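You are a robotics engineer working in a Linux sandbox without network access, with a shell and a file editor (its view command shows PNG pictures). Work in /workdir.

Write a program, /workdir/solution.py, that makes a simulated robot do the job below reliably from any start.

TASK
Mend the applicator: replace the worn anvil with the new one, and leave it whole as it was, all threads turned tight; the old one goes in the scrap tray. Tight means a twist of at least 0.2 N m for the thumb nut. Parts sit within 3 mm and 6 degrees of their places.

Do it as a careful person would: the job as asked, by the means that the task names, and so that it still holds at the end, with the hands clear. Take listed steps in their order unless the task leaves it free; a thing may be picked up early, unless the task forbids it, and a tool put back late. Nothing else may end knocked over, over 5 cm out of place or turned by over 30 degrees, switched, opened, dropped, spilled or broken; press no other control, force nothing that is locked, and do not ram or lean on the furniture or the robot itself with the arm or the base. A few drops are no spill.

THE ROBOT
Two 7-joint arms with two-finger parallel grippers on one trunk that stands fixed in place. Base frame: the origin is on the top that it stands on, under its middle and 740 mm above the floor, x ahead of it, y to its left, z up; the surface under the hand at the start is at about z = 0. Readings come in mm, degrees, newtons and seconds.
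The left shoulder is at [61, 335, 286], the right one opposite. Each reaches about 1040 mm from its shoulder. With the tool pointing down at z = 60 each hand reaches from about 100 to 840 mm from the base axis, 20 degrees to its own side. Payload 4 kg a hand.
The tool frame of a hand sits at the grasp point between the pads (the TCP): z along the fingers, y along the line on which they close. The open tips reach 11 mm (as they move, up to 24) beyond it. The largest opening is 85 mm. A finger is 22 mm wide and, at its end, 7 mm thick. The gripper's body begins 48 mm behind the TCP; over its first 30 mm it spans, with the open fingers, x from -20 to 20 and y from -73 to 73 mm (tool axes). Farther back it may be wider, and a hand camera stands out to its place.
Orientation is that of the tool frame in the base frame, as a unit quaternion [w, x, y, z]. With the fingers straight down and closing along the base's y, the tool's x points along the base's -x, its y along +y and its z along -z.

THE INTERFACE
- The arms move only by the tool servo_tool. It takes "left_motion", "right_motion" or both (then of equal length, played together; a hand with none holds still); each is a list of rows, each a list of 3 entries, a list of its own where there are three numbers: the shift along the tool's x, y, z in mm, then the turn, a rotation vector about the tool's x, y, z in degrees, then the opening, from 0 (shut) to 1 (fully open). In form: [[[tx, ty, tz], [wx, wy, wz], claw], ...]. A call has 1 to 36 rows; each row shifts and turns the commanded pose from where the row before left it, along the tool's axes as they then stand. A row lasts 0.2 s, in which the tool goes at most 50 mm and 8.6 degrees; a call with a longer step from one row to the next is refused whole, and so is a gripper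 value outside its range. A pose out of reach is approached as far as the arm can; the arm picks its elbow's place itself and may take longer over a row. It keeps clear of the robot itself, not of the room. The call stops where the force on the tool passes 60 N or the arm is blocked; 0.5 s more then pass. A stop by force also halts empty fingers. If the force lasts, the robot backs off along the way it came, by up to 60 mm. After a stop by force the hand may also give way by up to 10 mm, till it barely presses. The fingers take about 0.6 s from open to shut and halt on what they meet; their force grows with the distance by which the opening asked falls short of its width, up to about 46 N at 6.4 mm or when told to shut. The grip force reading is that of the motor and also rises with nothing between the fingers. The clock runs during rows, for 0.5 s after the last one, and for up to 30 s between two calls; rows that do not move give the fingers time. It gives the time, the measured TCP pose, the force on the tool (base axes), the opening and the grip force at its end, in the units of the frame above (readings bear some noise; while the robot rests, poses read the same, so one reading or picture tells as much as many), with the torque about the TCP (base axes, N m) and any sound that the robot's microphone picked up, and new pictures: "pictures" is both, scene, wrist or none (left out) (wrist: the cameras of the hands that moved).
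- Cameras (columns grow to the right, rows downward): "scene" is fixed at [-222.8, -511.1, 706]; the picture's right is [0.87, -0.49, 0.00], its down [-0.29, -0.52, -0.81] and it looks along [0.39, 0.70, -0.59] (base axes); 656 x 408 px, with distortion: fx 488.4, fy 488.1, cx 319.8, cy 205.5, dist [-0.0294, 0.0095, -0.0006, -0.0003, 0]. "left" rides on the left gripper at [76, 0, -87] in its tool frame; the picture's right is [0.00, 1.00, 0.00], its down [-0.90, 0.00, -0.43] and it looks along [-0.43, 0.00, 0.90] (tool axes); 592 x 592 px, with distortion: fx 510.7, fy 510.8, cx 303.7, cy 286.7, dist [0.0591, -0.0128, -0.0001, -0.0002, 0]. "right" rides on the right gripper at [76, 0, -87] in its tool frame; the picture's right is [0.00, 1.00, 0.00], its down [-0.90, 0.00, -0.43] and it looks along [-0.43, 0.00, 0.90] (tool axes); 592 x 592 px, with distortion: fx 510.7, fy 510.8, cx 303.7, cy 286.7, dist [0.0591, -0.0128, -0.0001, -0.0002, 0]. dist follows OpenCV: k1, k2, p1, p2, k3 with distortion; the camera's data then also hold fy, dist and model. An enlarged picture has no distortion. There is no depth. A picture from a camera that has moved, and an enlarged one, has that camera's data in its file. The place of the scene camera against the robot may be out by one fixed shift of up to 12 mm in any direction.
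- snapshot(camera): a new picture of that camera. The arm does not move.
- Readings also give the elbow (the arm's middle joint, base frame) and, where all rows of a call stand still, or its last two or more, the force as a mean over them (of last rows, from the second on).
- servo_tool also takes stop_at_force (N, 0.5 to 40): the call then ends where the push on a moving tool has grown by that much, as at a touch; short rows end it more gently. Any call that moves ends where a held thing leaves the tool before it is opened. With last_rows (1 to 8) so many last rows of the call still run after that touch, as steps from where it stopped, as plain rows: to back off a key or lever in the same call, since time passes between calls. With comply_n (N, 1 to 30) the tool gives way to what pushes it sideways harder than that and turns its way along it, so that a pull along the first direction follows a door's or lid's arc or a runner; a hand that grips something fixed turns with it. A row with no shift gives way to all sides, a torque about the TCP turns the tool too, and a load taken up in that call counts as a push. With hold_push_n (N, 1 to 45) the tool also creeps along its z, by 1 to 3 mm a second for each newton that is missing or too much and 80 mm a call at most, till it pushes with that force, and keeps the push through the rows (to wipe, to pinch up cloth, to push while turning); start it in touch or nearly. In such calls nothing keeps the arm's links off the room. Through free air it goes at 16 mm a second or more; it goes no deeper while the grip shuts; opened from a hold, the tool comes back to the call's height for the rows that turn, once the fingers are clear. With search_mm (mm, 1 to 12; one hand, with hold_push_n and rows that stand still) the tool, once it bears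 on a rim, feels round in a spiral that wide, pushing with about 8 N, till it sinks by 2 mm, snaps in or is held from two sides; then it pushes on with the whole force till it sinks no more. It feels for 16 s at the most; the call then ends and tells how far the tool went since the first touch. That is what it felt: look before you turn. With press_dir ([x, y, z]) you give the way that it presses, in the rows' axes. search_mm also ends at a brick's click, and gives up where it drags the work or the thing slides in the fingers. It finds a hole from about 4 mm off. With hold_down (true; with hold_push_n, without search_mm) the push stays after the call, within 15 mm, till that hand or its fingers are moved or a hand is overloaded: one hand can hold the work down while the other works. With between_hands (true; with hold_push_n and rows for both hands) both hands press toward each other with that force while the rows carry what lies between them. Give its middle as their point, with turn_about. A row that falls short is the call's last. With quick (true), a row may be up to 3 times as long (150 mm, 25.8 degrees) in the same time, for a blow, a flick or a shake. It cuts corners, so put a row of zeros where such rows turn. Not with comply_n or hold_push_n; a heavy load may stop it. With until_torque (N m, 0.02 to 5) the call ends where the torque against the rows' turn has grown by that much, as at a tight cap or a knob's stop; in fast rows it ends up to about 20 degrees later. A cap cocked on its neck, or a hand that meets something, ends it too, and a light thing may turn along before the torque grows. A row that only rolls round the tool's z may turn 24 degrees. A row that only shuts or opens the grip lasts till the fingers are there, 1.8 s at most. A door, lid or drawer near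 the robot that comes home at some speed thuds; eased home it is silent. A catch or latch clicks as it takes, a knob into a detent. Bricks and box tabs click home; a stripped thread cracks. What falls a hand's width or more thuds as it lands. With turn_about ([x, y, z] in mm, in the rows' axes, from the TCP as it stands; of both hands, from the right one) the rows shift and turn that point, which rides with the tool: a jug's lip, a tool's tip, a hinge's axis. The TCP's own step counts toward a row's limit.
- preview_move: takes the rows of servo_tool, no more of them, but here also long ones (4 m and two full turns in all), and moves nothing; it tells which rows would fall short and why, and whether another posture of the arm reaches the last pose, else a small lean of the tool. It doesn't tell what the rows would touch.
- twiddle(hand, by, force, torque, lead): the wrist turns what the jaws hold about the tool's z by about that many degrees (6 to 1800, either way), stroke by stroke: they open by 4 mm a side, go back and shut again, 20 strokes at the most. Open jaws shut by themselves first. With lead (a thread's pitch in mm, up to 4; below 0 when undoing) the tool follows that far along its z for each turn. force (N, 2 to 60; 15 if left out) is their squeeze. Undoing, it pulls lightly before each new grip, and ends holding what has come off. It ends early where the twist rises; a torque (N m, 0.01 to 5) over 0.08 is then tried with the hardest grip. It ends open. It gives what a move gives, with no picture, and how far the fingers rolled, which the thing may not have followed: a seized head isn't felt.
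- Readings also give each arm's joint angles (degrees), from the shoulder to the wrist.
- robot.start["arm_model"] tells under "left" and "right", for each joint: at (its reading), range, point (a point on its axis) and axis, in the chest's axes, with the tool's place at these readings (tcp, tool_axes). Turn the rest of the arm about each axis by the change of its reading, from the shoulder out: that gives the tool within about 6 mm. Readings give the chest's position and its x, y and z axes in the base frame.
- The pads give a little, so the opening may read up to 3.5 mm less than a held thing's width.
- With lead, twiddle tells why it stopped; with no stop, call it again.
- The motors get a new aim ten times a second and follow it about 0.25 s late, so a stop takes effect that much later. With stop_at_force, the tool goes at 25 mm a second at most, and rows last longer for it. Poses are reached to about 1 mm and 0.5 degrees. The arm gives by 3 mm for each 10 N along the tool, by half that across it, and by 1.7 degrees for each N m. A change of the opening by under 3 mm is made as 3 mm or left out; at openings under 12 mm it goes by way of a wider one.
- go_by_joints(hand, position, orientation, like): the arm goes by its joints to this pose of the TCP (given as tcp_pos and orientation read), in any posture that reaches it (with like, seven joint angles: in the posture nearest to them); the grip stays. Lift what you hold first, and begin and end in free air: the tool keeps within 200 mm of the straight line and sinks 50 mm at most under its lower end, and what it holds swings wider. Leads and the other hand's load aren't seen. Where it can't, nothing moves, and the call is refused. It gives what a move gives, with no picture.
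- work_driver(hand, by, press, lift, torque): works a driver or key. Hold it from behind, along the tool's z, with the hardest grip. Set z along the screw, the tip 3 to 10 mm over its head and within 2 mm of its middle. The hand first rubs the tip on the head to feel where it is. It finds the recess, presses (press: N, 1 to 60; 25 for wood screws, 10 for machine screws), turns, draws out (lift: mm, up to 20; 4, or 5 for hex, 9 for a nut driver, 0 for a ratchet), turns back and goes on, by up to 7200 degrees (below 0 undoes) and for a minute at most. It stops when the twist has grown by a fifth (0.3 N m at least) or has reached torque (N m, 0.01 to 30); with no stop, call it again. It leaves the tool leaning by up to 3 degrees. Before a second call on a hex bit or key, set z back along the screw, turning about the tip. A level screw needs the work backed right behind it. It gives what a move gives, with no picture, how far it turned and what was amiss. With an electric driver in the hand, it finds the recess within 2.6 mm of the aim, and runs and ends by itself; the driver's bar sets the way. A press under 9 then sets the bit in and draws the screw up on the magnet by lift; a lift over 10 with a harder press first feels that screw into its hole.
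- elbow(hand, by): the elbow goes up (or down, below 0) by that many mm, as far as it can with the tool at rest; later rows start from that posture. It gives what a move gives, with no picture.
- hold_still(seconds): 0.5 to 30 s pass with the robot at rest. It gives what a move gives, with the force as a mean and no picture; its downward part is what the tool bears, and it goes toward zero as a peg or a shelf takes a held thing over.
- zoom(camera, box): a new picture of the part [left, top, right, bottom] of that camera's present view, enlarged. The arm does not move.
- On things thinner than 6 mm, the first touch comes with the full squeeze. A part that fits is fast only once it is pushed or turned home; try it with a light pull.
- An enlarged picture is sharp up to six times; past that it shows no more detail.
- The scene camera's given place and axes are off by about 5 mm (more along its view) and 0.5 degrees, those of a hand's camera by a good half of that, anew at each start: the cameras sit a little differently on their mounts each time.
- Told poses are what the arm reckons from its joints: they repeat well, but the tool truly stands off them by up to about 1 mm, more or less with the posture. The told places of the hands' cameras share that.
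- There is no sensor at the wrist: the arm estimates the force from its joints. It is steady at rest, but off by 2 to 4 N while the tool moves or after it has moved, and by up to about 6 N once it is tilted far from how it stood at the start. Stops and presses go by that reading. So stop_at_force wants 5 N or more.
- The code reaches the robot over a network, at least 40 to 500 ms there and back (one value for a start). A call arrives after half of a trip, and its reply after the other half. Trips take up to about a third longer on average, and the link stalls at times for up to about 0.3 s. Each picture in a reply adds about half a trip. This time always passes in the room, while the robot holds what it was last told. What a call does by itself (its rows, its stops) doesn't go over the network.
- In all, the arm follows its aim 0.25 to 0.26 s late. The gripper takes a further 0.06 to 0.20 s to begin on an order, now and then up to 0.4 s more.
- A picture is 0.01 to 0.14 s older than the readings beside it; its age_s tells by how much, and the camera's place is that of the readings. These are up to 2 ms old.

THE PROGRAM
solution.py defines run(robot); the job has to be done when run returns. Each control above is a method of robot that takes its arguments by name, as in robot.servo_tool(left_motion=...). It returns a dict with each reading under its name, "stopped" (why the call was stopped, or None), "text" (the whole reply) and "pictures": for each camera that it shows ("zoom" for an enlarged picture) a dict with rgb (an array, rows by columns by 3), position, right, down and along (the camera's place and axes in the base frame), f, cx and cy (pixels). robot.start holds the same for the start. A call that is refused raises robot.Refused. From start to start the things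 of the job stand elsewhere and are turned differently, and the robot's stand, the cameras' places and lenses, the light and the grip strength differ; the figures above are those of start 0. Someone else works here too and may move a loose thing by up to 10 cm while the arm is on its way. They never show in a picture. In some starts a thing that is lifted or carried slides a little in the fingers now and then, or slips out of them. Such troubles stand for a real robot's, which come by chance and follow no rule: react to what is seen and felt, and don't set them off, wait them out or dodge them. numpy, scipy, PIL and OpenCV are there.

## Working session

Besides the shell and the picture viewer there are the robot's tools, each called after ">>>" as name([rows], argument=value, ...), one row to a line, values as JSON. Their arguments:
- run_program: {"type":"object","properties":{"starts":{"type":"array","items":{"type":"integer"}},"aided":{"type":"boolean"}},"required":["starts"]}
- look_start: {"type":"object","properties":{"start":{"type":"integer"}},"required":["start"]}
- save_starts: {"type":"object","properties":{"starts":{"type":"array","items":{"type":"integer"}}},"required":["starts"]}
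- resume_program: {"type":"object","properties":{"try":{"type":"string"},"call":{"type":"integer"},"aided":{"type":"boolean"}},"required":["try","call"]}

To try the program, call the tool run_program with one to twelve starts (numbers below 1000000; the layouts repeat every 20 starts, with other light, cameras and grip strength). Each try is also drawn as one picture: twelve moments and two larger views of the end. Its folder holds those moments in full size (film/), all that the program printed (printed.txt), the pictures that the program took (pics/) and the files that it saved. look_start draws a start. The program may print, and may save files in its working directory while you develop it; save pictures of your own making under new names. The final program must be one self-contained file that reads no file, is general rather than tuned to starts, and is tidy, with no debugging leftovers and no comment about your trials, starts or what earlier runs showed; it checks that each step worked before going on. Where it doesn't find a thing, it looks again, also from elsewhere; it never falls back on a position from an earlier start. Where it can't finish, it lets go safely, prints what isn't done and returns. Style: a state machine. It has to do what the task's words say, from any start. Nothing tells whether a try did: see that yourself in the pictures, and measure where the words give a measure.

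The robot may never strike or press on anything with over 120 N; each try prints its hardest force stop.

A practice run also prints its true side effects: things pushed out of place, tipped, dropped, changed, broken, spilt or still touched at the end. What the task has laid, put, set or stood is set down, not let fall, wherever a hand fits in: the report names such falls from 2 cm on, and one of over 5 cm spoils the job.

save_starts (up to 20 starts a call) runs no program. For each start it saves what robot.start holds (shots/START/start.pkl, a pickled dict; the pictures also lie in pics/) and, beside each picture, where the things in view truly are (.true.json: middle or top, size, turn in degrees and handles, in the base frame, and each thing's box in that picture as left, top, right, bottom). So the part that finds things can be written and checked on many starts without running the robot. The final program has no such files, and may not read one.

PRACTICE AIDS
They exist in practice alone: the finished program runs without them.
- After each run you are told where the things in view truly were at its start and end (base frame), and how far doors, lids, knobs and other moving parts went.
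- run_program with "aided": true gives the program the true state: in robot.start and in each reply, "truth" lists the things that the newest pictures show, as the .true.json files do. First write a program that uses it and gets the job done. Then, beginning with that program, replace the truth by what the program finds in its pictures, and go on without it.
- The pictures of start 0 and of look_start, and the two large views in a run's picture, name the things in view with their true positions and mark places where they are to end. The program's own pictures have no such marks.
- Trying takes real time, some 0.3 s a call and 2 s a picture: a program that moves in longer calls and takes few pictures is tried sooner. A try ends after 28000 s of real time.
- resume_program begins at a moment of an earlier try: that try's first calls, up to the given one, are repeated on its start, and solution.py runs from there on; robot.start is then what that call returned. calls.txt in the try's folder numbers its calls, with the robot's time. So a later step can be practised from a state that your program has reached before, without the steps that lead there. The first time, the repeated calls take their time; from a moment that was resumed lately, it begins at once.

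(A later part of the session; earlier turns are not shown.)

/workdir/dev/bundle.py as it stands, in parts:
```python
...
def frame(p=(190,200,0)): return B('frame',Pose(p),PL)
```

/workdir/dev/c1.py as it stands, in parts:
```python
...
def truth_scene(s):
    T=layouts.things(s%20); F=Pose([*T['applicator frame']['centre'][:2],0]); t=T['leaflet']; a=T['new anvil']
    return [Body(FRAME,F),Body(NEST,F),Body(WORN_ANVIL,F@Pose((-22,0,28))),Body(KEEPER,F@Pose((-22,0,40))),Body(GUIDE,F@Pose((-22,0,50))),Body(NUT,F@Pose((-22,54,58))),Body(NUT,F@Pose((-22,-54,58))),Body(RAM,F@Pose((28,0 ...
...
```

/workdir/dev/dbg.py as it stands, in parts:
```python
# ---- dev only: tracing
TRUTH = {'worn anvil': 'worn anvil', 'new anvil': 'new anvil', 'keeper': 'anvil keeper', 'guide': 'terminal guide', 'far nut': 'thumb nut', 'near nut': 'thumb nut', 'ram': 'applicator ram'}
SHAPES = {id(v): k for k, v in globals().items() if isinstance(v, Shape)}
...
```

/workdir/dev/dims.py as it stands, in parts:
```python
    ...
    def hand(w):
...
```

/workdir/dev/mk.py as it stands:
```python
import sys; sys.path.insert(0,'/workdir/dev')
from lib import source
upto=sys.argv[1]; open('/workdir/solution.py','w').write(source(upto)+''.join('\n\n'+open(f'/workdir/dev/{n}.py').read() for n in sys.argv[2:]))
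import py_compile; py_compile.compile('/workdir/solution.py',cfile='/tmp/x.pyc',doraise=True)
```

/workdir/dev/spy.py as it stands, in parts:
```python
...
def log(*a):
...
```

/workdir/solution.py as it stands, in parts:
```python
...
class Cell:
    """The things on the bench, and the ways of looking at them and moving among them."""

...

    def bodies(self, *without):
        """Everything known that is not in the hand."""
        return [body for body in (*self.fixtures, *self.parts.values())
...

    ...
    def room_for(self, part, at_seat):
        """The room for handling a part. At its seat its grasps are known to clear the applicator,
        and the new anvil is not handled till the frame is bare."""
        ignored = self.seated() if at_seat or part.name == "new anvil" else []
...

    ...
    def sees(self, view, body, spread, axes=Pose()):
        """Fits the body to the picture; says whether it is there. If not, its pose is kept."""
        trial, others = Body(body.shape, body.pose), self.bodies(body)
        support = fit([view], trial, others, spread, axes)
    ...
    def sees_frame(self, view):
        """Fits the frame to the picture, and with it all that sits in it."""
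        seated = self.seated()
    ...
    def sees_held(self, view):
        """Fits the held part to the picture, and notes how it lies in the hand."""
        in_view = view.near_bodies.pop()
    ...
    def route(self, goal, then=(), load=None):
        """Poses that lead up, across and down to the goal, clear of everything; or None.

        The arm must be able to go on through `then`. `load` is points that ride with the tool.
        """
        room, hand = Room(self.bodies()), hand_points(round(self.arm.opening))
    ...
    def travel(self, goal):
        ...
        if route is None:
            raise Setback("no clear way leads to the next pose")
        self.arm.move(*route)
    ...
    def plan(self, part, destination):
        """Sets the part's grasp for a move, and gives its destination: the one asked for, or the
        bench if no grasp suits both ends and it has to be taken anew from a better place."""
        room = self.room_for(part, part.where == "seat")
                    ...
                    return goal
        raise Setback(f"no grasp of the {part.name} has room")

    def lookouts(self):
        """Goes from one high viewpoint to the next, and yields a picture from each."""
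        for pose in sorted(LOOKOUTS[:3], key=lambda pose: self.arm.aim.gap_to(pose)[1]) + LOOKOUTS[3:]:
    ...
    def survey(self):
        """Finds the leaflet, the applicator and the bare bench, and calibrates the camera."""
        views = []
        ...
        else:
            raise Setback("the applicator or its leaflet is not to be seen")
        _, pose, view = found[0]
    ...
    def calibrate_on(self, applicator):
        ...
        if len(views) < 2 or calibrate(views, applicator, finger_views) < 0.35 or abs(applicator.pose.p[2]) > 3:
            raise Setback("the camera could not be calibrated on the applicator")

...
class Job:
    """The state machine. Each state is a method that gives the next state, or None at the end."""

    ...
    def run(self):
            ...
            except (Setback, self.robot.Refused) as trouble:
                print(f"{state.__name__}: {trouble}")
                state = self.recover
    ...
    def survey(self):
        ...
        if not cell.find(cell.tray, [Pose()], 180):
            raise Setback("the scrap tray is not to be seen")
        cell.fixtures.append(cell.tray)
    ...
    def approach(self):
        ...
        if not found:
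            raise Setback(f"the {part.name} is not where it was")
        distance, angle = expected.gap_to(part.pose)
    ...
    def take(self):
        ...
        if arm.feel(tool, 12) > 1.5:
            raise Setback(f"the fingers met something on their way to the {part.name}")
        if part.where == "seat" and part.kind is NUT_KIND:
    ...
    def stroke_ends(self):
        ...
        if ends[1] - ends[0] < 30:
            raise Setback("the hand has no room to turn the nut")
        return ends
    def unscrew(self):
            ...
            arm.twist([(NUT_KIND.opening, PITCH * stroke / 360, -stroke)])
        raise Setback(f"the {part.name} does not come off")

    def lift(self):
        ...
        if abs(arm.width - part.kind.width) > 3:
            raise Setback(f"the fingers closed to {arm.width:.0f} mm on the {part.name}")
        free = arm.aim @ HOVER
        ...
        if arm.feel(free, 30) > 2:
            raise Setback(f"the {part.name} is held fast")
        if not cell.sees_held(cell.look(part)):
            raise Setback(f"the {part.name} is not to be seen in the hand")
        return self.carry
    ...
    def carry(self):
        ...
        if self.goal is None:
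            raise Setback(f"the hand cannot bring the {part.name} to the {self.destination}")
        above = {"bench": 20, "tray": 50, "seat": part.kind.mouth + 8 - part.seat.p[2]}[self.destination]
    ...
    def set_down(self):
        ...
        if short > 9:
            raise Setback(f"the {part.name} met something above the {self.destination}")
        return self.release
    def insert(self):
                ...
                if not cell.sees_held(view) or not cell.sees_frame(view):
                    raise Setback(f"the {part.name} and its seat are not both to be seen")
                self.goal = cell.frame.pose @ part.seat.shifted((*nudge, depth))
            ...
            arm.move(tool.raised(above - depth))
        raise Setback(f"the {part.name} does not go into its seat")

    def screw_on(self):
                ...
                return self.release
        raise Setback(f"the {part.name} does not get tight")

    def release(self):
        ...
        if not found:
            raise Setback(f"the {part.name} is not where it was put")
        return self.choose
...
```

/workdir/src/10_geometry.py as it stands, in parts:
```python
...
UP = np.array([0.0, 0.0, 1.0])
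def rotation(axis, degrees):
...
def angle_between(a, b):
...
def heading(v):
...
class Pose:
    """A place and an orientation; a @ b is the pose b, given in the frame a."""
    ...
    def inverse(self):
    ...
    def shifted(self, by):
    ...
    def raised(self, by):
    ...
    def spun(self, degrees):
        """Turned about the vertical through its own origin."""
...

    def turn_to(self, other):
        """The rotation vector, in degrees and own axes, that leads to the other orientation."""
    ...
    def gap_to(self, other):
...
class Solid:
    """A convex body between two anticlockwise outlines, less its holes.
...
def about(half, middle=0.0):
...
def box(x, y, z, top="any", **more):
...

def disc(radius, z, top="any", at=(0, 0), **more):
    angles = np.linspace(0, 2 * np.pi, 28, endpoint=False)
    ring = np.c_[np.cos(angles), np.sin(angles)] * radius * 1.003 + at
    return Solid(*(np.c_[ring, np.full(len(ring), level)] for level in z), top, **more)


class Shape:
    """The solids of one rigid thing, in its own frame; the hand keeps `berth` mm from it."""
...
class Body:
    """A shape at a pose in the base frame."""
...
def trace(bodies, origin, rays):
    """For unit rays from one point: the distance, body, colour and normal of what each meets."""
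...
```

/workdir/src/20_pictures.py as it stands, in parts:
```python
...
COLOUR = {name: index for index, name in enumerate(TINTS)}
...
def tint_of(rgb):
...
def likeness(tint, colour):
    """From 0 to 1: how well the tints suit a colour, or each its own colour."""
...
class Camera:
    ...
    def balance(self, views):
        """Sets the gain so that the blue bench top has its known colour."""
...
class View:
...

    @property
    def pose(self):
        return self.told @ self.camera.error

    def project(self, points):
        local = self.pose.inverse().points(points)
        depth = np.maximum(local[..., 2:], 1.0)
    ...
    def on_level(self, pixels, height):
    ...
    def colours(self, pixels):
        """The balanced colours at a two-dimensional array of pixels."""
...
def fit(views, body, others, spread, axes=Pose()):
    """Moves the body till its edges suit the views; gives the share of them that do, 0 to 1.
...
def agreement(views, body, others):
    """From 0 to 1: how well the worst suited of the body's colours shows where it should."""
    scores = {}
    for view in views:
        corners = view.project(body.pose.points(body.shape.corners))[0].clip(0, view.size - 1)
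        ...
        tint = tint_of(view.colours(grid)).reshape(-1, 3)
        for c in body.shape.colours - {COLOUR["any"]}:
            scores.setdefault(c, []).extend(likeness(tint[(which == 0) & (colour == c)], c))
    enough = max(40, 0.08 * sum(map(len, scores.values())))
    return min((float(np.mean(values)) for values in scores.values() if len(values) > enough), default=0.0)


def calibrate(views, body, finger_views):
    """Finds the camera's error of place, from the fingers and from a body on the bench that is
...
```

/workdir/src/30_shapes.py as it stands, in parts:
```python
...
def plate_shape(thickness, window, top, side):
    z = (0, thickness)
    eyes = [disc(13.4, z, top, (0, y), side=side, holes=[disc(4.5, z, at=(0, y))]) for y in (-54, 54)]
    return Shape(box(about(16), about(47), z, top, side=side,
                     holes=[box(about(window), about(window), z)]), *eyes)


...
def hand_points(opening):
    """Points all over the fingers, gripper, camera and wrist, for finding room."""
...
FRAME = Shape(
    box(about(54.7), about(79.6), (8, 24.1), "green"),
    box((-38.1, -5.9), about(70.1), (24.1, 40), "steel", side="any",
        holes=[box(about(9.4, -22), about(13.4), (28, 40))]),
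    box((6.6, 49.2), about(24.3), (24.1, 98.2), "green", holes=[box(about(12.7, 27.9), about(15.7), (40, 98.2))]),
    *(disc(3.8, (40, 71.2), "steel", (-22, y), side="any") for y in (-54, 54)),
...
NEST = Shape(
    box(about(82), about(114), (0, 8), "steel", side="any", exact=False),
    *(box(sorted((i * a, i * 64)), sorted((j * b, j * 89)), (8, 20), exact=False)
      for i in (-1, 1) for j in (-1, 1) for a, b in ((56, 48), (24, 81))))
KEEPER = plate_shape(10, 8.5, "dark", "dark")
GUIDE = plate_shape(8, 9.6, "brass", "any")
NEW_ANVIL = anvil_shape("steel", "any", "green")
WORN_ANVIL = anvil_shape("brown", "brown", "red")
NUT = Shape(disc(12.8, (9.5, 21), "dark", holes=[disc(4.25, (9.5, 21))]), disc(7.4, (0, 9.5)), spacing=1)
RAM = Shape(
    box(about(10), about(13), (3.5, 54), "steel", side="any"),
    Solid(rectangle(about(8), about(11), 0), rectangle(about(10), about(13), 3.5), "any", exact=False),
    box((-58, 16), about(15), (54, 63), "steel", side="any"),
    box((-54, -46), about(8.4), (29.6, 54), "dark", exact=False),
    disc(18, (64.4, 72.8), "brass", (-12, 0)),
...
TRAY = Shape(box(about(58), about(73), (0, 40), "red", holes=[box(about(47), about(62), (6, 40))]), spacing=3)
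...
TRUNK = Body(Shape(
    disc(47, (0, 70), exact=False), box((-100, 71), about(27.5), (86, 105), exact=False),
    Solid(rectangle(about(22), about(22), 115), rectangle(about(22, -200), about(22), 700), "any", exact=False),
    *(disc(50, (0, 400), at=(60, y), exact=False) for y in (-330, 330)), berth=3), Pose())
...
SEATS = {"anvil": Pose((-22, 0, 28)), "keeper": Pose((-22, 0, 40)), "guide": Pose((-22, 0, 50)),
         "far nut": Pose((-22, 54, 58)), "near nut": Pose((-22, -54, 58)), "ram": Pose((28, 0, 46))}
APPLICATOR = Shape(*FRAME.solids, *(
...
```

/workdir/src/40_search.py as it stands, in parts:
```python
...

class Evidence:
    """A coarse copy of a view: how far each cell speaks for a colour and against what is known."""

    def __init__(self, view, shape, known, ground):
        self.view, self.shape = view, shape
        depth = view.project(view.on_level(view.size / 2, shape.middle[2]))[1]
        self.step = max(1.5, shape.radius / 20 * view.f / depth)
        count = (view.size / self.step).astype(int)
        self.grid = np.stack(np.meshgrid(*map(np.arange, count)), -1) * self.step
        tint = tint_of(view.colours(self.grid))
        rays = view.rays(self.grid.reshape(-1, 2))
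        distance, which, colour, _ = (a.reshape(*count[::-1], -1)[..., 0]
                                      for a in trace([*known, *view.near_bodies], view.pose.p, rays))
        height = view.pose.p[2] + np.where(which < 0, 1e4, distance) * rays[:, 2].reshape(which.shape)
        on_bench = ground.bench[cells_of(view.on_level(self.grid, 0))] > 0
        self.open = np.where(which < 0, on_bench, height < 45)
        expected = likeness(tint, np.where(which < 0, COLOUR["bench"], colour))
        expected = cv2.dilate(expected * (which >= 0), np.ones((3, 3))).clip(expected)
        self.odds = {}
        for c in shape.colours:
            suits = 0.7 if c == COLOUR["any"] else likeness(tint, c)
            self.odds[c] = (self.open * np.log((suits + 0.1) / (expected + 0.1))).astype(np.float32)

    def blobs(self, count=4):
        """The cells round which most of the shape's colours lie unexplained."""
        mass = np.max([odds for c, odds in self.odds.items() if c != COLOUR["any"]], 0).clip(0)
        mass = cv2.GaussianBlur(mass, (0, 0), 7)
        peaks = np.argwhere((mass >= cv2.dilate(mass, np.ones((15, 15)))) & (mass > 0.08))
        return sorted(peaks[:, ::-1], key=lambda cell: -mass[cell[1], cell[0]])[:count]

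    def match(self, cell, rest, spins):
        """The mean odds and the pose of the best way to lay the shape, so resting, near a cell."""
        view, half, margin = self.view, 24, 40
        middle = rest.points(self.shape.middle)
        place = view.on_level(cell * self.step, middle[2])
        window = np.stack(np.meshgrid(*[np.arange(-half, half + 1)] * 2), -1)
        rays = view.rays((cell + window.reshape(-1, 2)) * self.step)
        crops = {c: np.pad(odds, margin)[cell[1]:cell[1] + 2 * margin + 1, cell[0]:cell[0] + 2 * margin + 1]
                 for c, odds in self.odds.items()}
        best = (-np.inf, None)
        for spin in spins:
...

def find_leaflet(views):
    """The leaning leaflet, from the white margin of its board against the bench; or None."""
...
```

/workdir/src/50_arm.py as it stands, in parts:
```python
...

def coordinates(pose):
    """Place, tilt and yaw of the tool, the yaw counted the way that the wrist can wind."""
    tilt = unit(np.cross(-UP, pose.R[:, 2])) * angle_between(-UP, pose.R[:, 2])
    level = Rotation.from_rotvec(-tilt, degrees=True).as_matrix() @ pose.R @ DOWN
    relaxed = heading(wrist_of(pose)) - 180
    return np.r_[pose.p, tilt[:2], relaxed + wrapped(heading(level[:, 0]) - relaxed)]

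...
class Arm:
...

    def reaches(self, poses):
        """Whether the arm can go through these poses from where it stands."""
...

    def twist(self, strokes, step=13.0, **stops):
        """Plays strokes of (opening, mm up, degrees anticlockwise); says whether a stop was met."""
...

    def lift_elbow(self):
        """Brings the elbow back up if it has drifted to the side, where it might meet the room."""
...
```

```bash
cd /workdir && cp -r src /tmp/src_v15 && python - <<'EOF'
def sub(f,a,b):
    s=open(f).read(); assert s.count(a)==1,(f,a,s.count(a)); open(f,'w').write(s.replace(a,b))
sub('src/10_geometry.py','''def disc(radius, z, top="any", at=(0, 0), **more):
    angles = np.linspace(0, 2 * np.pi, 28, endpoint=False)
    ring = np.c_[np.cos(angles), np.sin(angles)] * radius * 1.003 + at
    return Solid(*(np.c_[ring, np.full(len(ring), level)] for level in z), top, **more)
''','''def disc(radius, z, top="any", at=(0, 0), taper=0.0, **more):
    angles = np.linspace(0, 2 * np.pi, 28, endpoint=False)
    ring = np.c_[np.cos(angles), np.sin(angles)] * 1.003
    return Solid(*(np.c_[ring * r + at, np.full(len(ring), level)]
                   for r, level in zip((radius, radius - taper), z)), top, **more)
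''')
sub('src/10_geometry.py','''    def turn_to(self, other):''','''    def rolled(self, degrees):
        """Turned about its own z."""
        return Pose(self.p, self.R @ rotation("z", degrees))

    def turn_to(self, other):''')
sub('src/30_shapes.py','''    eyes = [disc(13.4, z, top, (0, y), side=side, holes=[disc(4.5, z, at=(0, y))]) for y in (-54, 54)]
    return Shape(box(about(16), about(47), z, top, side=side,
                     holes=[box(about(window), about(window), z)]), *eyes)
''','''    eyes = [disc(13.1, z, top, (0, y), side=side, holes=[disc(4.5, z, at=(0, y))]) for y in (-54, 54)]
    return Shape(box(about(16), about(47.1), z, top, side=side, holes=[box(*map(about, window), z)]), *eyes)
''')
sub('src/30_shapes.py','plate_shape(10, 8.5,','plate_shape(10, (8, 8.5),')
sub('src/30_shapes.py','plate_shape(8, 9.6,','plate_shape(8, (9.75, 11.5),')
sub('src/30_shapes.py','''NUT = Shape(disc(12.8, (9.5, 21), "dark", holes=[disc(4.25, (9.5, 21))]), disc(7.4, (0, 9.5)), spacing=1)
''','''BORE = [disc(4.3, (0, 21.4))]
NUT = Shape(disc(7.4, (0, 9.7), "brass", holes=BORE), disc(12.8, (9.7, 20.55), "dark", holes=BORE),
            disc(12.8, (20.55, 21.4), "dark", taper=0.5, holes=BORE), spacing=1)
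''')
sub('src/20_pictures.py','''    scores = {}
    for view in views:''','''    scores, area = {}, 0
    for view in views:''')
sub('src/20_pictures.py','''        for c in body.shape.colours - {COLOUR["any"]}:
            scores.setdefault(c, []).extend(likeness(tint[(which == 0) & (colour == c)], c))
    enough = max(40, 0.08 * sum(map(len, scores.values())))
    return min((float(np.mean(values)) for values in scores.values() if len(values) > enough), default=0.0)
''','''        area += np.sum(which == 0)
        for c in body.shape.colours - {COLOUR["any"]}:
            scores.setdefault(c, []).extend(likeness(tint[(which == 0) & (colour == c)], c))
    return min((np.mean(values) for values in scores.values() if len(values) > 40 + 0.05 * area), default=0.0)
''')
s=open('src/40_search.py').read()
a=s.index('class Evidence:'); b=s.index('def find_leaflet')
s=s[:a]+'''class Evidence:
    """A coarse copy of a view: how far each cell speaks for a colour and against what is known."""

    def __init__(self, view, shape, known, ground):
        self.view, self.shape = view, shape
        depth = view.project(view.on_level(view.size / 2, shape.middle[2]))[1]
        self.step = max(1.5, shape.radius / 20 * view.f / depth)
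        count = (view.size / self.step).astype(int)
        grid = np.stack(np.meshgrid(*map(np.arange, count)), -1) * self.step
        tint, rays = tint_of(view.colours(grid)), view.rays(grid)
        distance, which, colour = (a.reshape(count[::-1]) for a in
                                   trace([*known, *view.near_bodies], view.pose.p, rays.reshape(-1, 3))[:3])
        self.height = np.where(which < 0, 0, view.pose.p[2] + np.minimum(distance, 1e4) * rays[..., 2])
        counts = np.where(which < 0, ground.bench[cells_of(view.on_level(grid, 0))] > 0, self.height < 105)
        expected = likeness(tint, np.where(which < 0, COLOUR["bench"], colour))
        expected = cv2.dilate(expected * (which >= 0), np.ones((3, 3))).clip(expected)
        self.odds = {}
        for c in shape.colours:
            suits = 0.7 if c == COLOUR["any"] else likeness(tint, c)
            self.odds[c] = (counts * np.log((suits + 0.1) / (expected + 0.1))).astype(np.float32)

    def blobs(self, count=4):
        """The cells round which most of the shape's colours lie unexplained."""
        mass = np.max([odds for c, odds in self.odds.items() if c != COLOUR["any"]], 0).clip(0)
        mass = cv2.GaussianBlur(mass, (0, 0), 7)
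        peaks = np.argwhere((mass >= cv2.dilate(mass, np.ones((15, 15)))) & (mass > 0.08))
        return sorted(peaks[:, ::-1], key=lambda cell: -mass[cell[1], cell[0]])[:count]

    def scores(self, pose, reach):
        """The odds for the shape at this pose, summed, for each shift of its image by up to so
        many cells; and the number of cells that it covers."""
        view, half = self.view, 24
        centre = view.project(pose.points(self.shape.middle))[0] / self.step
        window = np.stack(np.meshgrid(*[np.arange(-half, half + 1)] * 2), -1)
        rays = view.rays((centre + window.reshape(-1, 2)) * self.step)
        colour = trace([Body(self.shape, pose)], view.pose.p, rays)[2].reshape(window.shape[:2])
        shift, size = np.c_[np.eye(2), half + reach - centre], (2 * (half + reach) + 1,) * 2
        return sum(cv2.matchTemplate(cv2.warpAffine(odds, shift, size), np.float32(colour == c), cv2.TM_CCORR)
                   for c, odds in self.odds.items()), max(1, np.sum(colour >= 0))

    def match(self, cell, rest, spins, reach=16):
        """The mean odds and the pose of the best way to lay the shape, so resting, near a cell."""
        middle = rest.points(self.shape.middle)
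        level = self.height[cell[1], cell[0]] + middle[2]
        place, found = self.view.on_level(cell * self.step, level), []
        for spin in spins:
            pose = Pose(place, rotation("z", spin)) @ rest.shifted(-middle)
            scores, area = self.scores(pose, reach)
            _, top, _, shift = cv2.minMaxLoc(scores)
            moved = self.view.on_level((cell + shift - reach) * self.step, level) - place
            found.append((top, top / area, pose.shifted(moved)))
        return max(found, key=lambda entry: entry[0])[1:]


def candidates(views, shape, rests, period, known, ground):
    """Likely poses of a shape that rests on something level, as (odds, pose, view), the best first."""
    found = []
    for view in views:
        evidence = Evidence(view, shape, known, ground)
        for cell, rest in itertools.product(evidence.blobs(), rests):
            upright = rest.R[2, 2] ** 2 > 0.99
            found.append((*evidence.match(cell, rest, range(0, period if upright else 360, 10)), view))
    return sorted(found, key=lambda entry: -entry[0])


def likely_poses(views, shape, turns, near, known, ground, reach=45):
    """Poses with the middle near a point that suit the colours in all the views, the best first.
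    Each has one of the given orientations."""
    evidence = [Evidence(view, shape, known, ground) for view in views]
    step = shape.radius / 20
    axes = [np.arange(-reach, reach + 1, 2) * step] * 2 + [np.arange(2, 125, 2 * step) - near[2]]
    places = near + np.stack(np.meshgrid(*axes), -1).reshape(-1, 3)
    shifts = [np.clip(np.round((e.view.project(places)[0] - e.view.project(near)[0]) / e.step) + reach,
                      0, 2 * reach).astype(int) for e in evidence]
    found = []
    for turn in turns:
        pose = Pose(near - turn @ shape.middle, turn)
        total = sum(e.scores(pose, reach)[0][shift[:, 1], shift[:, 0]] for e, shift in zip(evidence, shifts))
        found.append((total.max(), pose.shifted(places[total.argmax()] - near)))
    return [pose for _, pose in sorted(found, key=lambda entry: -entry[0])]


'''+s[b:]
open('src/40_search.py','w').write(s)

sub('src/50_arm.py','''def coordinates(pose):''','''def lean_of(pose):
    return angle_between(-UP, pose.R[:, 2])


def relaxed_yaw(pose):
    """The yaw at which the wrist is not wound either way."""
    return heading(wrist_of(pose)) - 180


def coordinates(pose):''')
sub('src/50_arm.py','''* angle_between(-UP, pose.R[:, 2])
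    level''','''* lean_of(pose)
    level''')
sub('src/50_arm.py','''    relaxed = heading(wrist_of(pose)) - 180
''','''    relaxed = relaxed_yaw(pose)
''')
s=open('src/50_arm.py').read()
a=s.index('    def twist('); b=s.index('    def lift_elbow')
s=s[:a]+'''    def wind(self, pose, opening, step=13.0, **stops):
        """Sets the jaws, then rolls the upright tool to the pose, which is near its axis.

        Gives the degrees that it turned, and whether the twist stopped it.
        """
        self.opening, before = opening, coordinates(self.aim)[5]
        turn = float(coordinates(pose)[5] - before)
        count = int(abs(turn) / step) + 1
        rows = rows_through([self.aim, self.aim, pose.rolled(turn)], opening)
        stopped = self.send(rows + [[[0, 0, 0], [0, 0, -turn / count], opening / WIDEST]] * count, **stops)
        by_twist = bool(stopped and stops and ("torque" in stopped or "twist" in stopped))
        if stopped and not by_twist and "left the tool" not in stopped:
            raise Setback(stopped)
        return abs(coordinates(self.aim)[5] - before), by_twist

'''+s[b:]
open('src/50_arm.py','w').write(s)
sub('src/50_arm.py','''    def reaches(self, poses):''','''    @property
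    def twist(self):
        """The torque on the tool about the vertical."""
        return self.reading["right_wrist_torque"][2]

    def reaches(self, poses):''')
EOF
cat > src/60_planning.py <<'EOF'
# ---------------------------------------------------------------- parts, grasps and room

PITCH = 1.25
THREAD = 7.9  # how far a nut rises before it comes off
STEEPEST = 62  # the most that the tool may lean
HOVER = Pose((0, 0, -45))
YARD = np.array([370.0, -170.0])  # where the arm has most room to put things down


@dataclasses.dataclass
class Kind:
    """How one sort of part is handled. Grasps are poses of the tool in the part's frame."""

    shape: Shape
    width: float  # where the pads hold it
    opening: float  # of the jaws on their way in
    period: int  # degrees after which it looks the same
    mouth: float  # height in the frame at which it comes free of its seat
    rests: list  # how it can lie on the bench: first as it is parked, last the farthest from that
    grasps: list  # those that have room at its seat
    pinches: list  # those for picking it up wherever it has fallen


def rests_of(shape, *tilts):
    turns = [rotation(axis, degrees) for axis, degrees in tilts]
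    return [Pose(-np.min(shape.corners @ turn[2]) * UP, turn) for turn in turns]


def grasps_at(points, distances, yaws, leans=(0,)):
    """Grasps that aim at a point of the part, with the tool's origin some distance short of it."""
    return [Pose(point, rotation("z", yaw) @ rotation("y", lean)) @ downward(distance * UP, 0)
            for distance, point, yaw, lean in itertools.product(distances, points, yaws, leans)]


def anvil_kind(shape):
    grasps = [grasp for lean in (0, 15, 22, 30) for yaw, sign in ((0, -1), (180, 1))
              for grasp in grasps_at([(0, 0, 29)], [16], [yaw], [sign * lean])]
    return Kind(shape, 13.8, 30, 180, 40, rests_of(shape, ("y", 0), ("y", 92.5), ("x", 101.5)), grasps,
                grasps_at([(0, 0, 26)], (18, 22, 26), (0, 90), range(-105, 106, 15)))


def plate_kind(shape):
    return Kind(shape, 32, 39, 180, 71.2, [Pose()], grasps_at([(0, -41, 4)], [21.7], [-90]),
                grasps_at([(0, y, 4) for y in (0, -20, 20, -41, 41)], (21.7, 25), [-90], range(-30, 31, 15)))


NUT_KIND = Kind(NUT, 25.6, 33, 15, 71.2, rests_of(NUT, ("y", 0), ("y", 90), ("y", 180)),
                grasps_at([(0, 0, 15)], [18], (-150, -180, -120, -210)),
                grasps_at([(0, 0, 15)], (18, 21), (0, 180), range(-180, 180, 15)))
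RAM_KIND = Kind(RAM, 17.8, 38, 360, 98.2, rests_of(RAM, ("y", -31), ("x", 85), ("x", -85), ("y", 84)),
                grasps_at([(-12, 0, 85)], [13], (-90, -270)),
                grasps_at([(-12, 0, 85)], [19], range(0, 360, 15), range(-90, 91, 15)))
KINDS = {"worn anvil": anvil_kind(WORN_ANVIL), "new anvil": anvil_kind(NEW_ANVIL),
         "keeper": plate_kind(KEEPER), "guide": plate_kind(GUIDE),
         "far nut": NUT_KIND, "near nut": NUT_KIND, "ram": RAM_KIND}


class Part(Body):
    """A part of the applicator. `where` is "seat", "bench", "hand" or "tray"; a part on its seat
    is `home` once it is known to be fully down, and tight if it is a nut."""

    def __init__(self, name, pose, where):
        self.name, self.kind, self.where, self.home = name, KINDS[name], where, where == "seat"
        self.seat, self.grasp = SEATS["anvil" if "anvil" in name else name], None
        super().__init__(self.kind.shape, pose)

    def alike(self, pose):
        """The poses that look the same as this one."""
        return [pose.rolled(turn) for turn in range(0, 360, self.kind.period)]

    def stands(self):
        """Whether it rests on the bench as a parked part does."""
        rest = self.kind.rests[0]
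        return angle_between(self.pose.R[2], rest.R[2]) < 5 and abs(self.pose.p[2] - rest.p[2]) < 3

    def orientations(self):
        """Orientations that it may have after a fall: those of its rests, and others all round."""
        tilts = [rest.R for rest in self.kind.rests]
        for pitch in np.arange(20, 180 if len(tilts) > 1 else 91, 23):
            count = int(np.ceil(self.kind.period / 25 * np.sin(np.radians(pitch))))
            tilts += [rotation("y", pitch) @ rotation("z", self.kind.period * k / count) for k in range(count)]
        return [rotation("z", spin) @ tilt for tilt in tilts
                for spin in range(0, self.kind.period if tilt[2, 2] ** 2 > 0.99 else 360, 15)]


def winding_of(tool):
    return abs(coordinates(tool)[5] - relaxed_yaw(tool))


def in_easy_reach(tool, winding=158, spare=0.0):
    """Whether the arm is not folded, stretched or swung out, nor its wrist bent or wound too far."""
    wrist = wrist_of(tool)
    return (np.hypot(*wrist[:2]) > 268 + 2 * max(spare, 0) and np.linalg.norm(wrist) < 715 - 8 * spare
            and heading(wrist) > 2 + spare and lean_of(tool) < STEEPEST and winding_of(tool) < winding)


class Room:
    """The free space among some bodies, above the bench."""

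    def __init__(self, bodies):
        self.solids = [solid.moved(body.pose) for body in bodies for solid in body.shape.solids]
        self.berths = np.array([body.shape.berth for body in bodies for _ in body.shape.solids])
        self.bounds = np.array([(s.corners.min(0), s.corners.max(0)) for s in self.solids])

    def clears(self, poses, points, spare=0.0):
        """Whether points that ride with the tool keep their distance at each of its poses."""
        berths = np.maximum(self.berths + spare, 1)
        for pose in poses:
            placed = pose.points(points)
            gaps = np.maximum(self.bounds[:, 0] - placed.max(0), placed.min(0) - self.bounds[:, 1])
            if placed[:, 2].min() < 0 or any(self.solids[k].distance(placed).min() < berths[k]
                                             for k in np.flatnonzero(gaps.max(1) < berths)):
                return False
        return True

    def admits(self, tool, opening, spare=0.0, winding=158):
        """Whether the open hand can come down to this pose, the last part along its fingers."""
        path = [tool @ Pose(HOVER.p * share) for share in (0, 0.33, 0.67, 1)]
        return in_easy_reach(tool, winding, spare) and self.clears(
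            path + [path[-1].raised(rise) for rise in (25, 50)], hand_points(opening), spare)

    def footprints(self):
        """The cells of the map that have something on them or over them."""
        taken = np.zeros(GRID_SIZE, np.uint8)
        for solid in self.solids:
            cv2.fillConvexPoly(taken, cv2.convexHull(np.int32(cells_of(solid.corners)[::-1]).T.copy()), 1)
        return taken > 0


def parking_places(part, rest, free, shunned):
    """Poses on the free cells of the map, the best first: near the yard, with room round them,
    and apart from the shunned bodies, to which the hand has yet to go."""
    slack = cv2.distanceTransform(np.uint8(free), cv2.DIST_L2, 5) * CELL
    spots = np.argwhere(slack[::5, ::5] > 15) * 5 * CELL + GRID_CORNER
    places = []
    for yaw in range(-180, 180, 15):
        turned = Pose(R=rotation("z", yaw)) @ rest
        turned = turned.shifted(-turned.points(part.shape.middle) * [1, 1, 0])
        outline = turned.points(part.shape.outline)
        points = spots[:, None] + outline[::3, :2]
        room = slack[cells_of(points)].min(1)
        cost = np.linalg.norm(spots - YARD, axis=1) + 0.4 * abs(yaw) + 8 * np.maximum(0, 35 - room)
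        for body in shunned:
            gap = np.linalg.norm(points - body.middle[:2], axis=2).min(1) - body.shape.radius
            cost += 10 * np.maximum(0, 20 + outline[:, 2].max() / 2 - gap)
        places += [(cost[k], turned, spots[k]) for k in np.flatnonzero(room >= 10)]
    return (turned.shifted([*spot, 0]) for _, turned, spot in sorted(places, key=lambda place: place[0]))


def tray_places(tray):
    """Poses of an anvil on the tray's floor, those nearest to its middle first."""
    spots = sorted(itertools.product((0, -10, 10, -20, 20), (0, -12, 12, -24, 24, -35, 35)),
                   key=np.linalg.norm)
    return [tray.pose @ Pose((*spot, 6), rotation("z", yaw)) for spot in spots for yaw in range(0, 360, 15)]
EOF
cat > src/70_cell.py <<'EOF'
# ---------------------------------------------------------------- what the robot knows of the bench

LOOKOUTS = [downward(place, yaw) for place, yaw in (
    ((230, 230, 340), 0), ((210, 50, 340), -90), ((380, -100, 340), -90), ((200, 170, 340), -175),
    ((130, 90, 340), -215), ((120, 20, 340), -20), ((190, 230, 340), -110), ((250, -20, 340), -150))]
HUBS = [(170, 60), (250, 20), (200, 160)]

# How far a thing may be off what is known of it: in mm along, and degrees about, three axes.
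ON_BENCH = (3, 3, 0.4, 0.05, 0.05, 5)
IN_NEST = (1, 1, 0.5, 0.05, 0.05, 0.5)
IN_SEAT = (0.7, 0.7, 0.4, 0.2, 0.2, 1)
OVER_SEAT = (1, 1, 5, 3, 3, 2)
IN_HAND = (0.8, 0.3, 0.5, 0.2, 0.5, 0.8)
SLID = (4, 0.3, 4, 0.3, 6, 1.5)
FALLEN = (2, 2, 3, 7, 7, 7)


class Cell:
    """The things on the bench, and the ways of looking at them and moving among them."""

    def __init__(self, arm):
        self.arm, self.parts, self.held, self.hold = arm, {}, None, None
        self.fixtures, self.ground, self.frame, self.nest, self.tray = [TRUNK], None, None, None, None

    def bodies(self, *without):
        """Everything known that is not in the hand."""
        return [body for body in (*self.fixtures, *self.parts.values())
                if body is not self.held and body not in without]

    def seated(self):
        return [part for part in self.parts.values() if part.where == "seat"]

    def off_seat(self, part):
        """The part's pose, seen from its seat."""
        return (self.frame.pose @ part.seat).inverse() @ part.pose

    def holds(self):
        return self.held is not None and abs(self.arm.width - self.held.kind.width) < 3

    # Seeing

    def look(self, point=None, half=None):
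        view = self.arm.look(point, half)
        if self.held:
            self.held.pose = self.arm.aim @ self.hold
            view.near_bodies.append(Body(self.held.shape, self.held.pose))
        return view

    def look_at(self, body, margin=12):
        if body is self.held:
            body.pose = self.arm.aim @ self.hold
        return self.look(body.middle, body.shape.radius + margin)

    def sees(self, view, body, *spreads, axes=Pose()):
        """Fits the body to the picture; says whether it is there. If not, its pose is kept.
        A wider spread, given second, counts only where it fits clearly better."""
        others, needed, found = self.bodies(body), 0.25, None
        for spread in spreads:
            trial = Body(body.shape, body.pose)
            support = fit([view], trial, others, spread, axes)
            if support > needed and (body is self.held or agreement([view], trial, others) > 0.3):
                needed, found = support + 0.05, trial.pose
            else:
                needed = max(needed, 0.35)
        body.pose = found or body.pose
        return found is not None

    def sees_frame(self, view):
        """Fits the frame to the picture, and with it all that sits in it."""
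        seated, inward = self.seated(), self.frame.pose.inverse()
        whole = Body(Shape(*FRAME.solids, *(solid.moved(inward @ part.pose)
                                            for part in seated for solid in part.shape.solids)), self.nest.pose)
        if fit([view], whole, self.bodies(self.frame, *seated), IN_NEST) < 0.2:
            return False
        for body in (self.frame, *seated):
            body.pose = whole.pose @ inward @ body.pose
        return True

    def sees_held(self, view):
        """Fits the held part to the picture, and notes how it lies in the hand."""
        view.near_bodies.pop()
        found = self.holds() and self.sees(view, self.held, IN_HAND, SLID, axes=self.arm.aim)
        self.hold = self.arm.aim.inverse() @ self.held.pose
        view.near_bodies.append(Body(self.held.shape, self.held.pose))
        return found

    def sees_in_place(self, part):
        """Takes a close picture; says whether the part is about where it is thought to be."""
        if part.where != "seat":
            return self.sees(self.look_at(part), part, ON_BENCH)
        view = self.look_at(part, 45)
        return self.sees_frame(view) and self.sees(view, part, IN_SEAT, OVER_SEAT)

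    # Moving

    def route(self, goal, then=(), load=None):
        """Poses that lead up, across and down to the goal, clear of everything; or None.

        The arm must be able to go on through `then`. `load` is points that ride with the tool.
        """
        room, points = Room(self.bodies()), hand_points(round(self.arm.opening))
        if self.held:
            load = self.hold.points(self.held.shape.outline)
        points = points if load is None else np.vstack([points, load])
        refusals = 0
        for spare, level, hub in itertools.product((10, 0), (80, 120, 165, 220, 290), (None, *HUBS)):
            across = [pose.raised(max(0, level - pose.points(points)[:, 2].min())) for pose in (self.arm.aim, goal)]
            if hub:
                across[1:1] = [Pose((*hub, pose.p[2]), pose.R) for pose in across]
            if room.clears(glide(across, 15, 6), points, spare):
                if self.arm.reaches([*across, goal, *then]):
                    return [*across, across[-1], goal]
                refusals += 1
                if refusals == 5:
                    break
        return None

    def go_to(self, goal):
        """Goes there if there is a clear way; says whether there was."""
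        route = self.route(goal)
        if route:
            self.arm.move(*route)
            self.arm.lift_elbow()
        return bool(route)

    def travel(self, goal):
        if not self.go_to(goal):
            raise Setback("no clear way leads to the next pose")

    # Planning

    def room_for(self, part, at_seat):
        """The room for handling a part. At its seat its grasps are known to clear the applicator,
        and the new anvil is not handled till the frame is bare."""
        ignored = self.seated() if at_seat or part.name == "new anvil" else []
        return Room(self.bodies(part, *ignored, self.frame if at_seat else None))

    def places(self, part, destination, rest, room):
        """Poses of a part at a destination, the best first."""
        if destination == "seat":
            return [self.frame.pose @ part.seat]
        if destination == "tray":
            return tray_places(self.tray)
        anvil, free = self.parts["new anvil"], self.ground.bare & ~Room(self.bodies(part)).footprints()
        places = parking_places(part, rest, free, {self.tray, anvil} - {part})
        onward, righter = part.kind.grasps[:2], part.kind.rests[:part.kind.rests.index(rest)]
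        if righter:
            onward = [grasp for grasp in part.kind.pinches if lean_of(rest @ grasp) < 50
                      and any(lean_of(other @ grasp) < 50 for other in righter)]
        waiting = anvil is not part and anvil.where == "bench" and anvil.grasp
        return (place for place in itertools.islice(places, 1500)
                if any(room.admits(place @ grasp, part.kind.opening, 4, 125) for grasp in onward)
                and (not waiting or Room([Body(part.shape, place)]).admits(anvil.pose @ anvil.grasp, WIDEST / 2)))

    def place_for(self, part, grasp, destination, rest, spare=0.0):
        """A pose of the part, so resting, to which this grasp can bring it; or None."""
        if destination == "bench" and lean_of(rest @ grasp) > STEEPEST:
            return None
        room, opening = self.room_for(part, destination == "seat"), part.kind.opening
        load = grasp.inverse().points(part.shape.outline)
        fitting = (place @ grasp for place in self.places(part, destination, rest, room)
                   if room.admits(place @ grasp, opening, spare, 125)
                   and room.clears([place.raised(z) @ grasp for z in (25, 50, 75)], hand_points(opening)))
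        refused = []
        for tool in fitting:
            if all(distance > 60 or angle > 25 for distance, angle in map(tool.gap_to, refused)):
                if self.route(tool.raised(40), [tool, tool @ HOVER], load):
                    return tool @ grasp.inverse()
                refused.append(tool)
                if len(refused) == 8:
                    break
        return None

    def plan(self, part, destination):
        """Sets the part's grasp for a move, and gives its destination: the one asked for, or the
        bench if no grasp suits both ends and it has to be righted or taken from a better place."""
        kind, at_seat = part.kind, part.where == "seat"
        room, poses = self.room_for(part, at_seat), [part.pose] if at_seat else part.alike(part.pose)
        moves = [(destination, kind.rests[0], kind.grasps)]
        moves += [("bench", rest, kind.grasps if at_seat else kind.pinches) for rest in kind.rests]
        for spare, (goal, rest, grasps) in itertools.product((0, -4.5), moves):
            holds = [(pose, grasp) for grasp in grasps for pose in poses
                     if max(lean_of(pose @ grasp), lean_of(rest @ grasp)) < STEEPEST]
            holds.sort(key=lambda hold: round(max(lean_of(hold[0] @ hold[1]), lean_of(rest @ hold[1])) / 5
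                                              + max(0, winding_of(hold[0] @ hold[1]) - 120) / 25))
            fitting = (hold for hold in holds if room.admits(hold[0] @ hold[1], kind.opening, spare))
            for pose, grasp in itertools.islice(fitting, 12):
                if (self.route(pose @ grasp @ HOVER, [pose @ grasp])
                        and self.place_for(part, grasp, goal, rest, 0 if goal == "seat" else 4 + spare)):
                    part.pose, part.grasp = pose, grasp
                    return goal
        raise Setback(f"no grasp of the {part.name} has room")

    # Searching

    def lookouts(self):
        """Goes from one high viewpoint to the next, and yields a picture from each."""
        for pose in sorted(LOOKOUTS[:4], key=lambda pose: self.arm.aim.gap_to(pose)[1]) + LOOKOUTS[4:]:
            if self.go_to(pose):
                yield self.look()

    def views_round(self, target, half=None):
        """Yields pictures of so many mm round a point, from up to three sides."""
        relaxed, room = relaxed_yaw(downward(target, 0)), Room(self.bodies())
        sides = ((-85, -105, -60), (0, -25, 25), (100, 75, 125))
        for windings in sides[::-1] if coordinates(self.arm.aim)[5] > relaxed else sides:
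            for distance, winding in itertools.product((290, 400), windings):
                camera = downward((0, 0, 0), relaxed + winding) @ self.arm.mount
                pose = downward(target - camera.points((0, 0, distance)), relaxed + winding)
                if room.clears([pose], hand_points(WIDEST)) and self.go_to(pose):
                    yield self.look(target, half) if half else self.look()
                    break

    def examine(self, body, near, turns, guesses=()):
        """Looks for a body near a point, in any of these orientations or at a guessed pose."""
        views, known = list(self.views_round(near, 2.5 * body.shape.radius + 15)), self.bodies(body)
        trials = []
        for pose in likely_poses(views, body.shape, turns, near, known, self.ground) if views else []:
            if len(trials) < 10 and all(pose.gap_to(other)[1] > 25 for other in trials):
                trials.append(pose)
        needed, found = 0.3, None
        for trial in (Body(body.shape, pose) for pose in [*guesses, *trials]):
            support = fit(views, trial, known, FALLEN)
            if support > needed and agreement(views, trial, known) > 0.3:
                needed, found = support, trial.pose
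        body.pose = found or body.pose
        return found is not None

    def find(self, body, rests, period, turns, near=None):
        """Searches the bench for a body, first round a point if one is given; says whether it is found."""
        first = [] if near is None else itertools.islice(self.views_round(near), 1)
        tried = []
        for view in itertools.chain(first, self.lookouts()):
            for odds, pose, _ in candidates([view], body.shape, rests, period, self.bodies(body), self.ground):
                point = pose.points(body.shape.middle)
                if odds > 0.25 and all(np.linalg.norm(point - other) > 1.5 * body.shape.radius for other in tried):
                    tried.append(point)
                    if self.examine(body, point, turns):
                        return True
        return False

    def find_tray(self, near=None):
        if not self.find(self.tray, [Pose()], 180, [rotation("z", yaw) for yaw in range(0, 180, 10)], near):
            raise Setback("the scrap tray is not to be seen")

    def find_part(self, part, near=None):
        """Finds a part that has fallen or been moved, and notes where it now is."""
        kind, seat, turns = part.kind, self.frame.pose @ part.seat, part.orientations()
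        by_seat = near is not None and np.linalg.norm((near - seat.p)[:2]) < 40
        guesses = [seat.raised(rise) for rise in (0, 7)]
        if not (by_seat and self.examine(part, seat.points(part.shape.middle), turns, guesses)
                or self.find(part, kind.rests, kind.period, turns, near)):
            raise Setback(f"the {part.name} is not to be found")
        part.pose = min(part.alike(part.pose), key=lambda pose: seat.gap_to(pose)[1])
        off, in_tray = self.off_seat(part), self.tray.pose.inverse().points(part.middle)
        if np.hypot(*off.p[:2]) < 4 and part.pose.p[2] < kind.mouth - 1 and seat.gap_to(part.pose)[1] < 15:
            part.where = "seat"
        elif part.name == "worn anvil" and np.all(np.abs(in_tray) < (45, 60, 35)):
            part.where = "tray"
        else:
            part.where = "bench"

    def survey(self):
        """Finds the leaflet, the applicator and the bare bench, and calibrates the camera."""
        views = []
        for view in self.lookouts():
            views.append(view)
            if len(views) < 4:
                continue
            self.arm.camera.balance(views)
            self.ground, leaflet = Ground(views), find_leaflet(views)
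            self.fixtures = [TRUNK, leaflet] if leaflet else [TRUNK]
            found = candidates(views, APPLICATOR, [Pose()], 360, self.fixtures, self.ground)
            if leaflet and found and found[0][0] > 1:
                break
        else:
            raise Setback("the applicator or its leaflet is not to be seen")
        _, pose, view = found[0]
        applicator = Body(APPLICATOR, pose)
        fit([view], applicator, self.fixtures, (4, 4, 2, 0.05, 0.05, 4))
        finger_views = [self.arm.look_at_fingers()]
        views = list(self.views_round(applicator.pose.points((0, 0, 55)), 110))
        finger_views.append(self.arm.look_at_fingers())
        if len(views) < 2 or calibrate(views, applicator, finger_views) < 0.35 or abs(applicator.pose.p[2]) > 3:
            raise Setback("the camera could not be calibrated on the applicator")
        self.frame, self.nest = Body(FRAME, applicator.pose), Body(NEST, applicator.pose)
        self.fixtures += [self.frame, self.nest]
        for name in KINDS.keys() - {"new anvil"}:
            self.parts[name] = part = Part(name, Pose(), "seat")
            part.pose = self.frame.pose @ part.seat
EOF
cat > src/80_job.py <<'EOF'
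# ---------------------------------------------------------------- the job

COVERS = ["keeper", "guide", "far nut", "near nut", "ram"]
LIGHT_GRIP = NUT_KIND.width - 3.5
TIGHT = 0.3  # N m: the twist that a nut must have withstood
MOST_MOVES, MOST_SETBACKS = 60, 20


class Job:
    """The state machine. Each state is a method that gives the next state, or None at the end."""

    def __init__(self, robot):
        self.robot, self.arm = robot, Arm(robot)
        self.cell = Cell(self.arm)
        self.part = self.destination = self.goal = None
        self.moves = self.setbacks = 0

    def run(self):
        state = self.prepare
        while state:
            try:
                state = state()
            except (Setback, self.robot.Refused) as trouble:
                print(f"{state.__name__}: {trouble}")
                self.setbacks += 1
                if state == self.give_up:
                    state = self.report
                else:
                    state = self.recover if self.setbacks <= MOST_SETBACKS else self.give_up

    # Getting ready

    def prepare(self):
        self.arm.stow_other_arm()
        self.arm.move(self.arm.aim.raised(max(0, 360 - self.arm.aim.p[2])))
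        return self.survey

    def survey(self):
        cell = self.cell = Cell(self.arm)
        cell.survey()
        cell.tray, anvil = Body(TRAY, Pose()), Part("new anvil", Pose(), "bench")
        cell.find_tray()
        cell.fixtures.append(cell.tray)
        cell.find_part(anvil)
        cell.parts[anvil.name], self.arm.opening = anvil, anvil.kind.opening
        cell.plan(anvil, "seat")
        return self.choose

    def choose(self):
        """Picks the next part to move: what has fallen, then off from the top down, then on from
        the bottom up."""
        parts = self.cell.parts
        moves = [(name, "bench") for name, part in parts.items() if part.where == "bench" and not part.stands()]
        if parts["worn anvil"].where != "tray":
            moves += [(name, "bench") for name in COVERS[::-1] if parts[name].where == "seat"]
            moves.append(("worn anvil", "tray"))
        else:
            moves += [(name, "seat") for name in ["new anvil", *COVERS] if not parts[name].home]
        if not moves:
            return self.finish
        self.part, self.destination = parts[moves[0][0]], moves[0][1]
        self.moves += 1
        return self.plan if self.moves <= MOST_MOVES else self.give_up

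    # Taking a part

    def plan(self):
        self.arm.opening = self.part.kind.opening
        self.destination = self.cell.plan(self.part, self.destination)
        return self.approach

    def approach(self):
        cell, part = self.cell, self.part
        expected = part.pose
        cell.travel(part.pose @ part.grasp @ HOVER)
        if not cell.sees_in_place(part):
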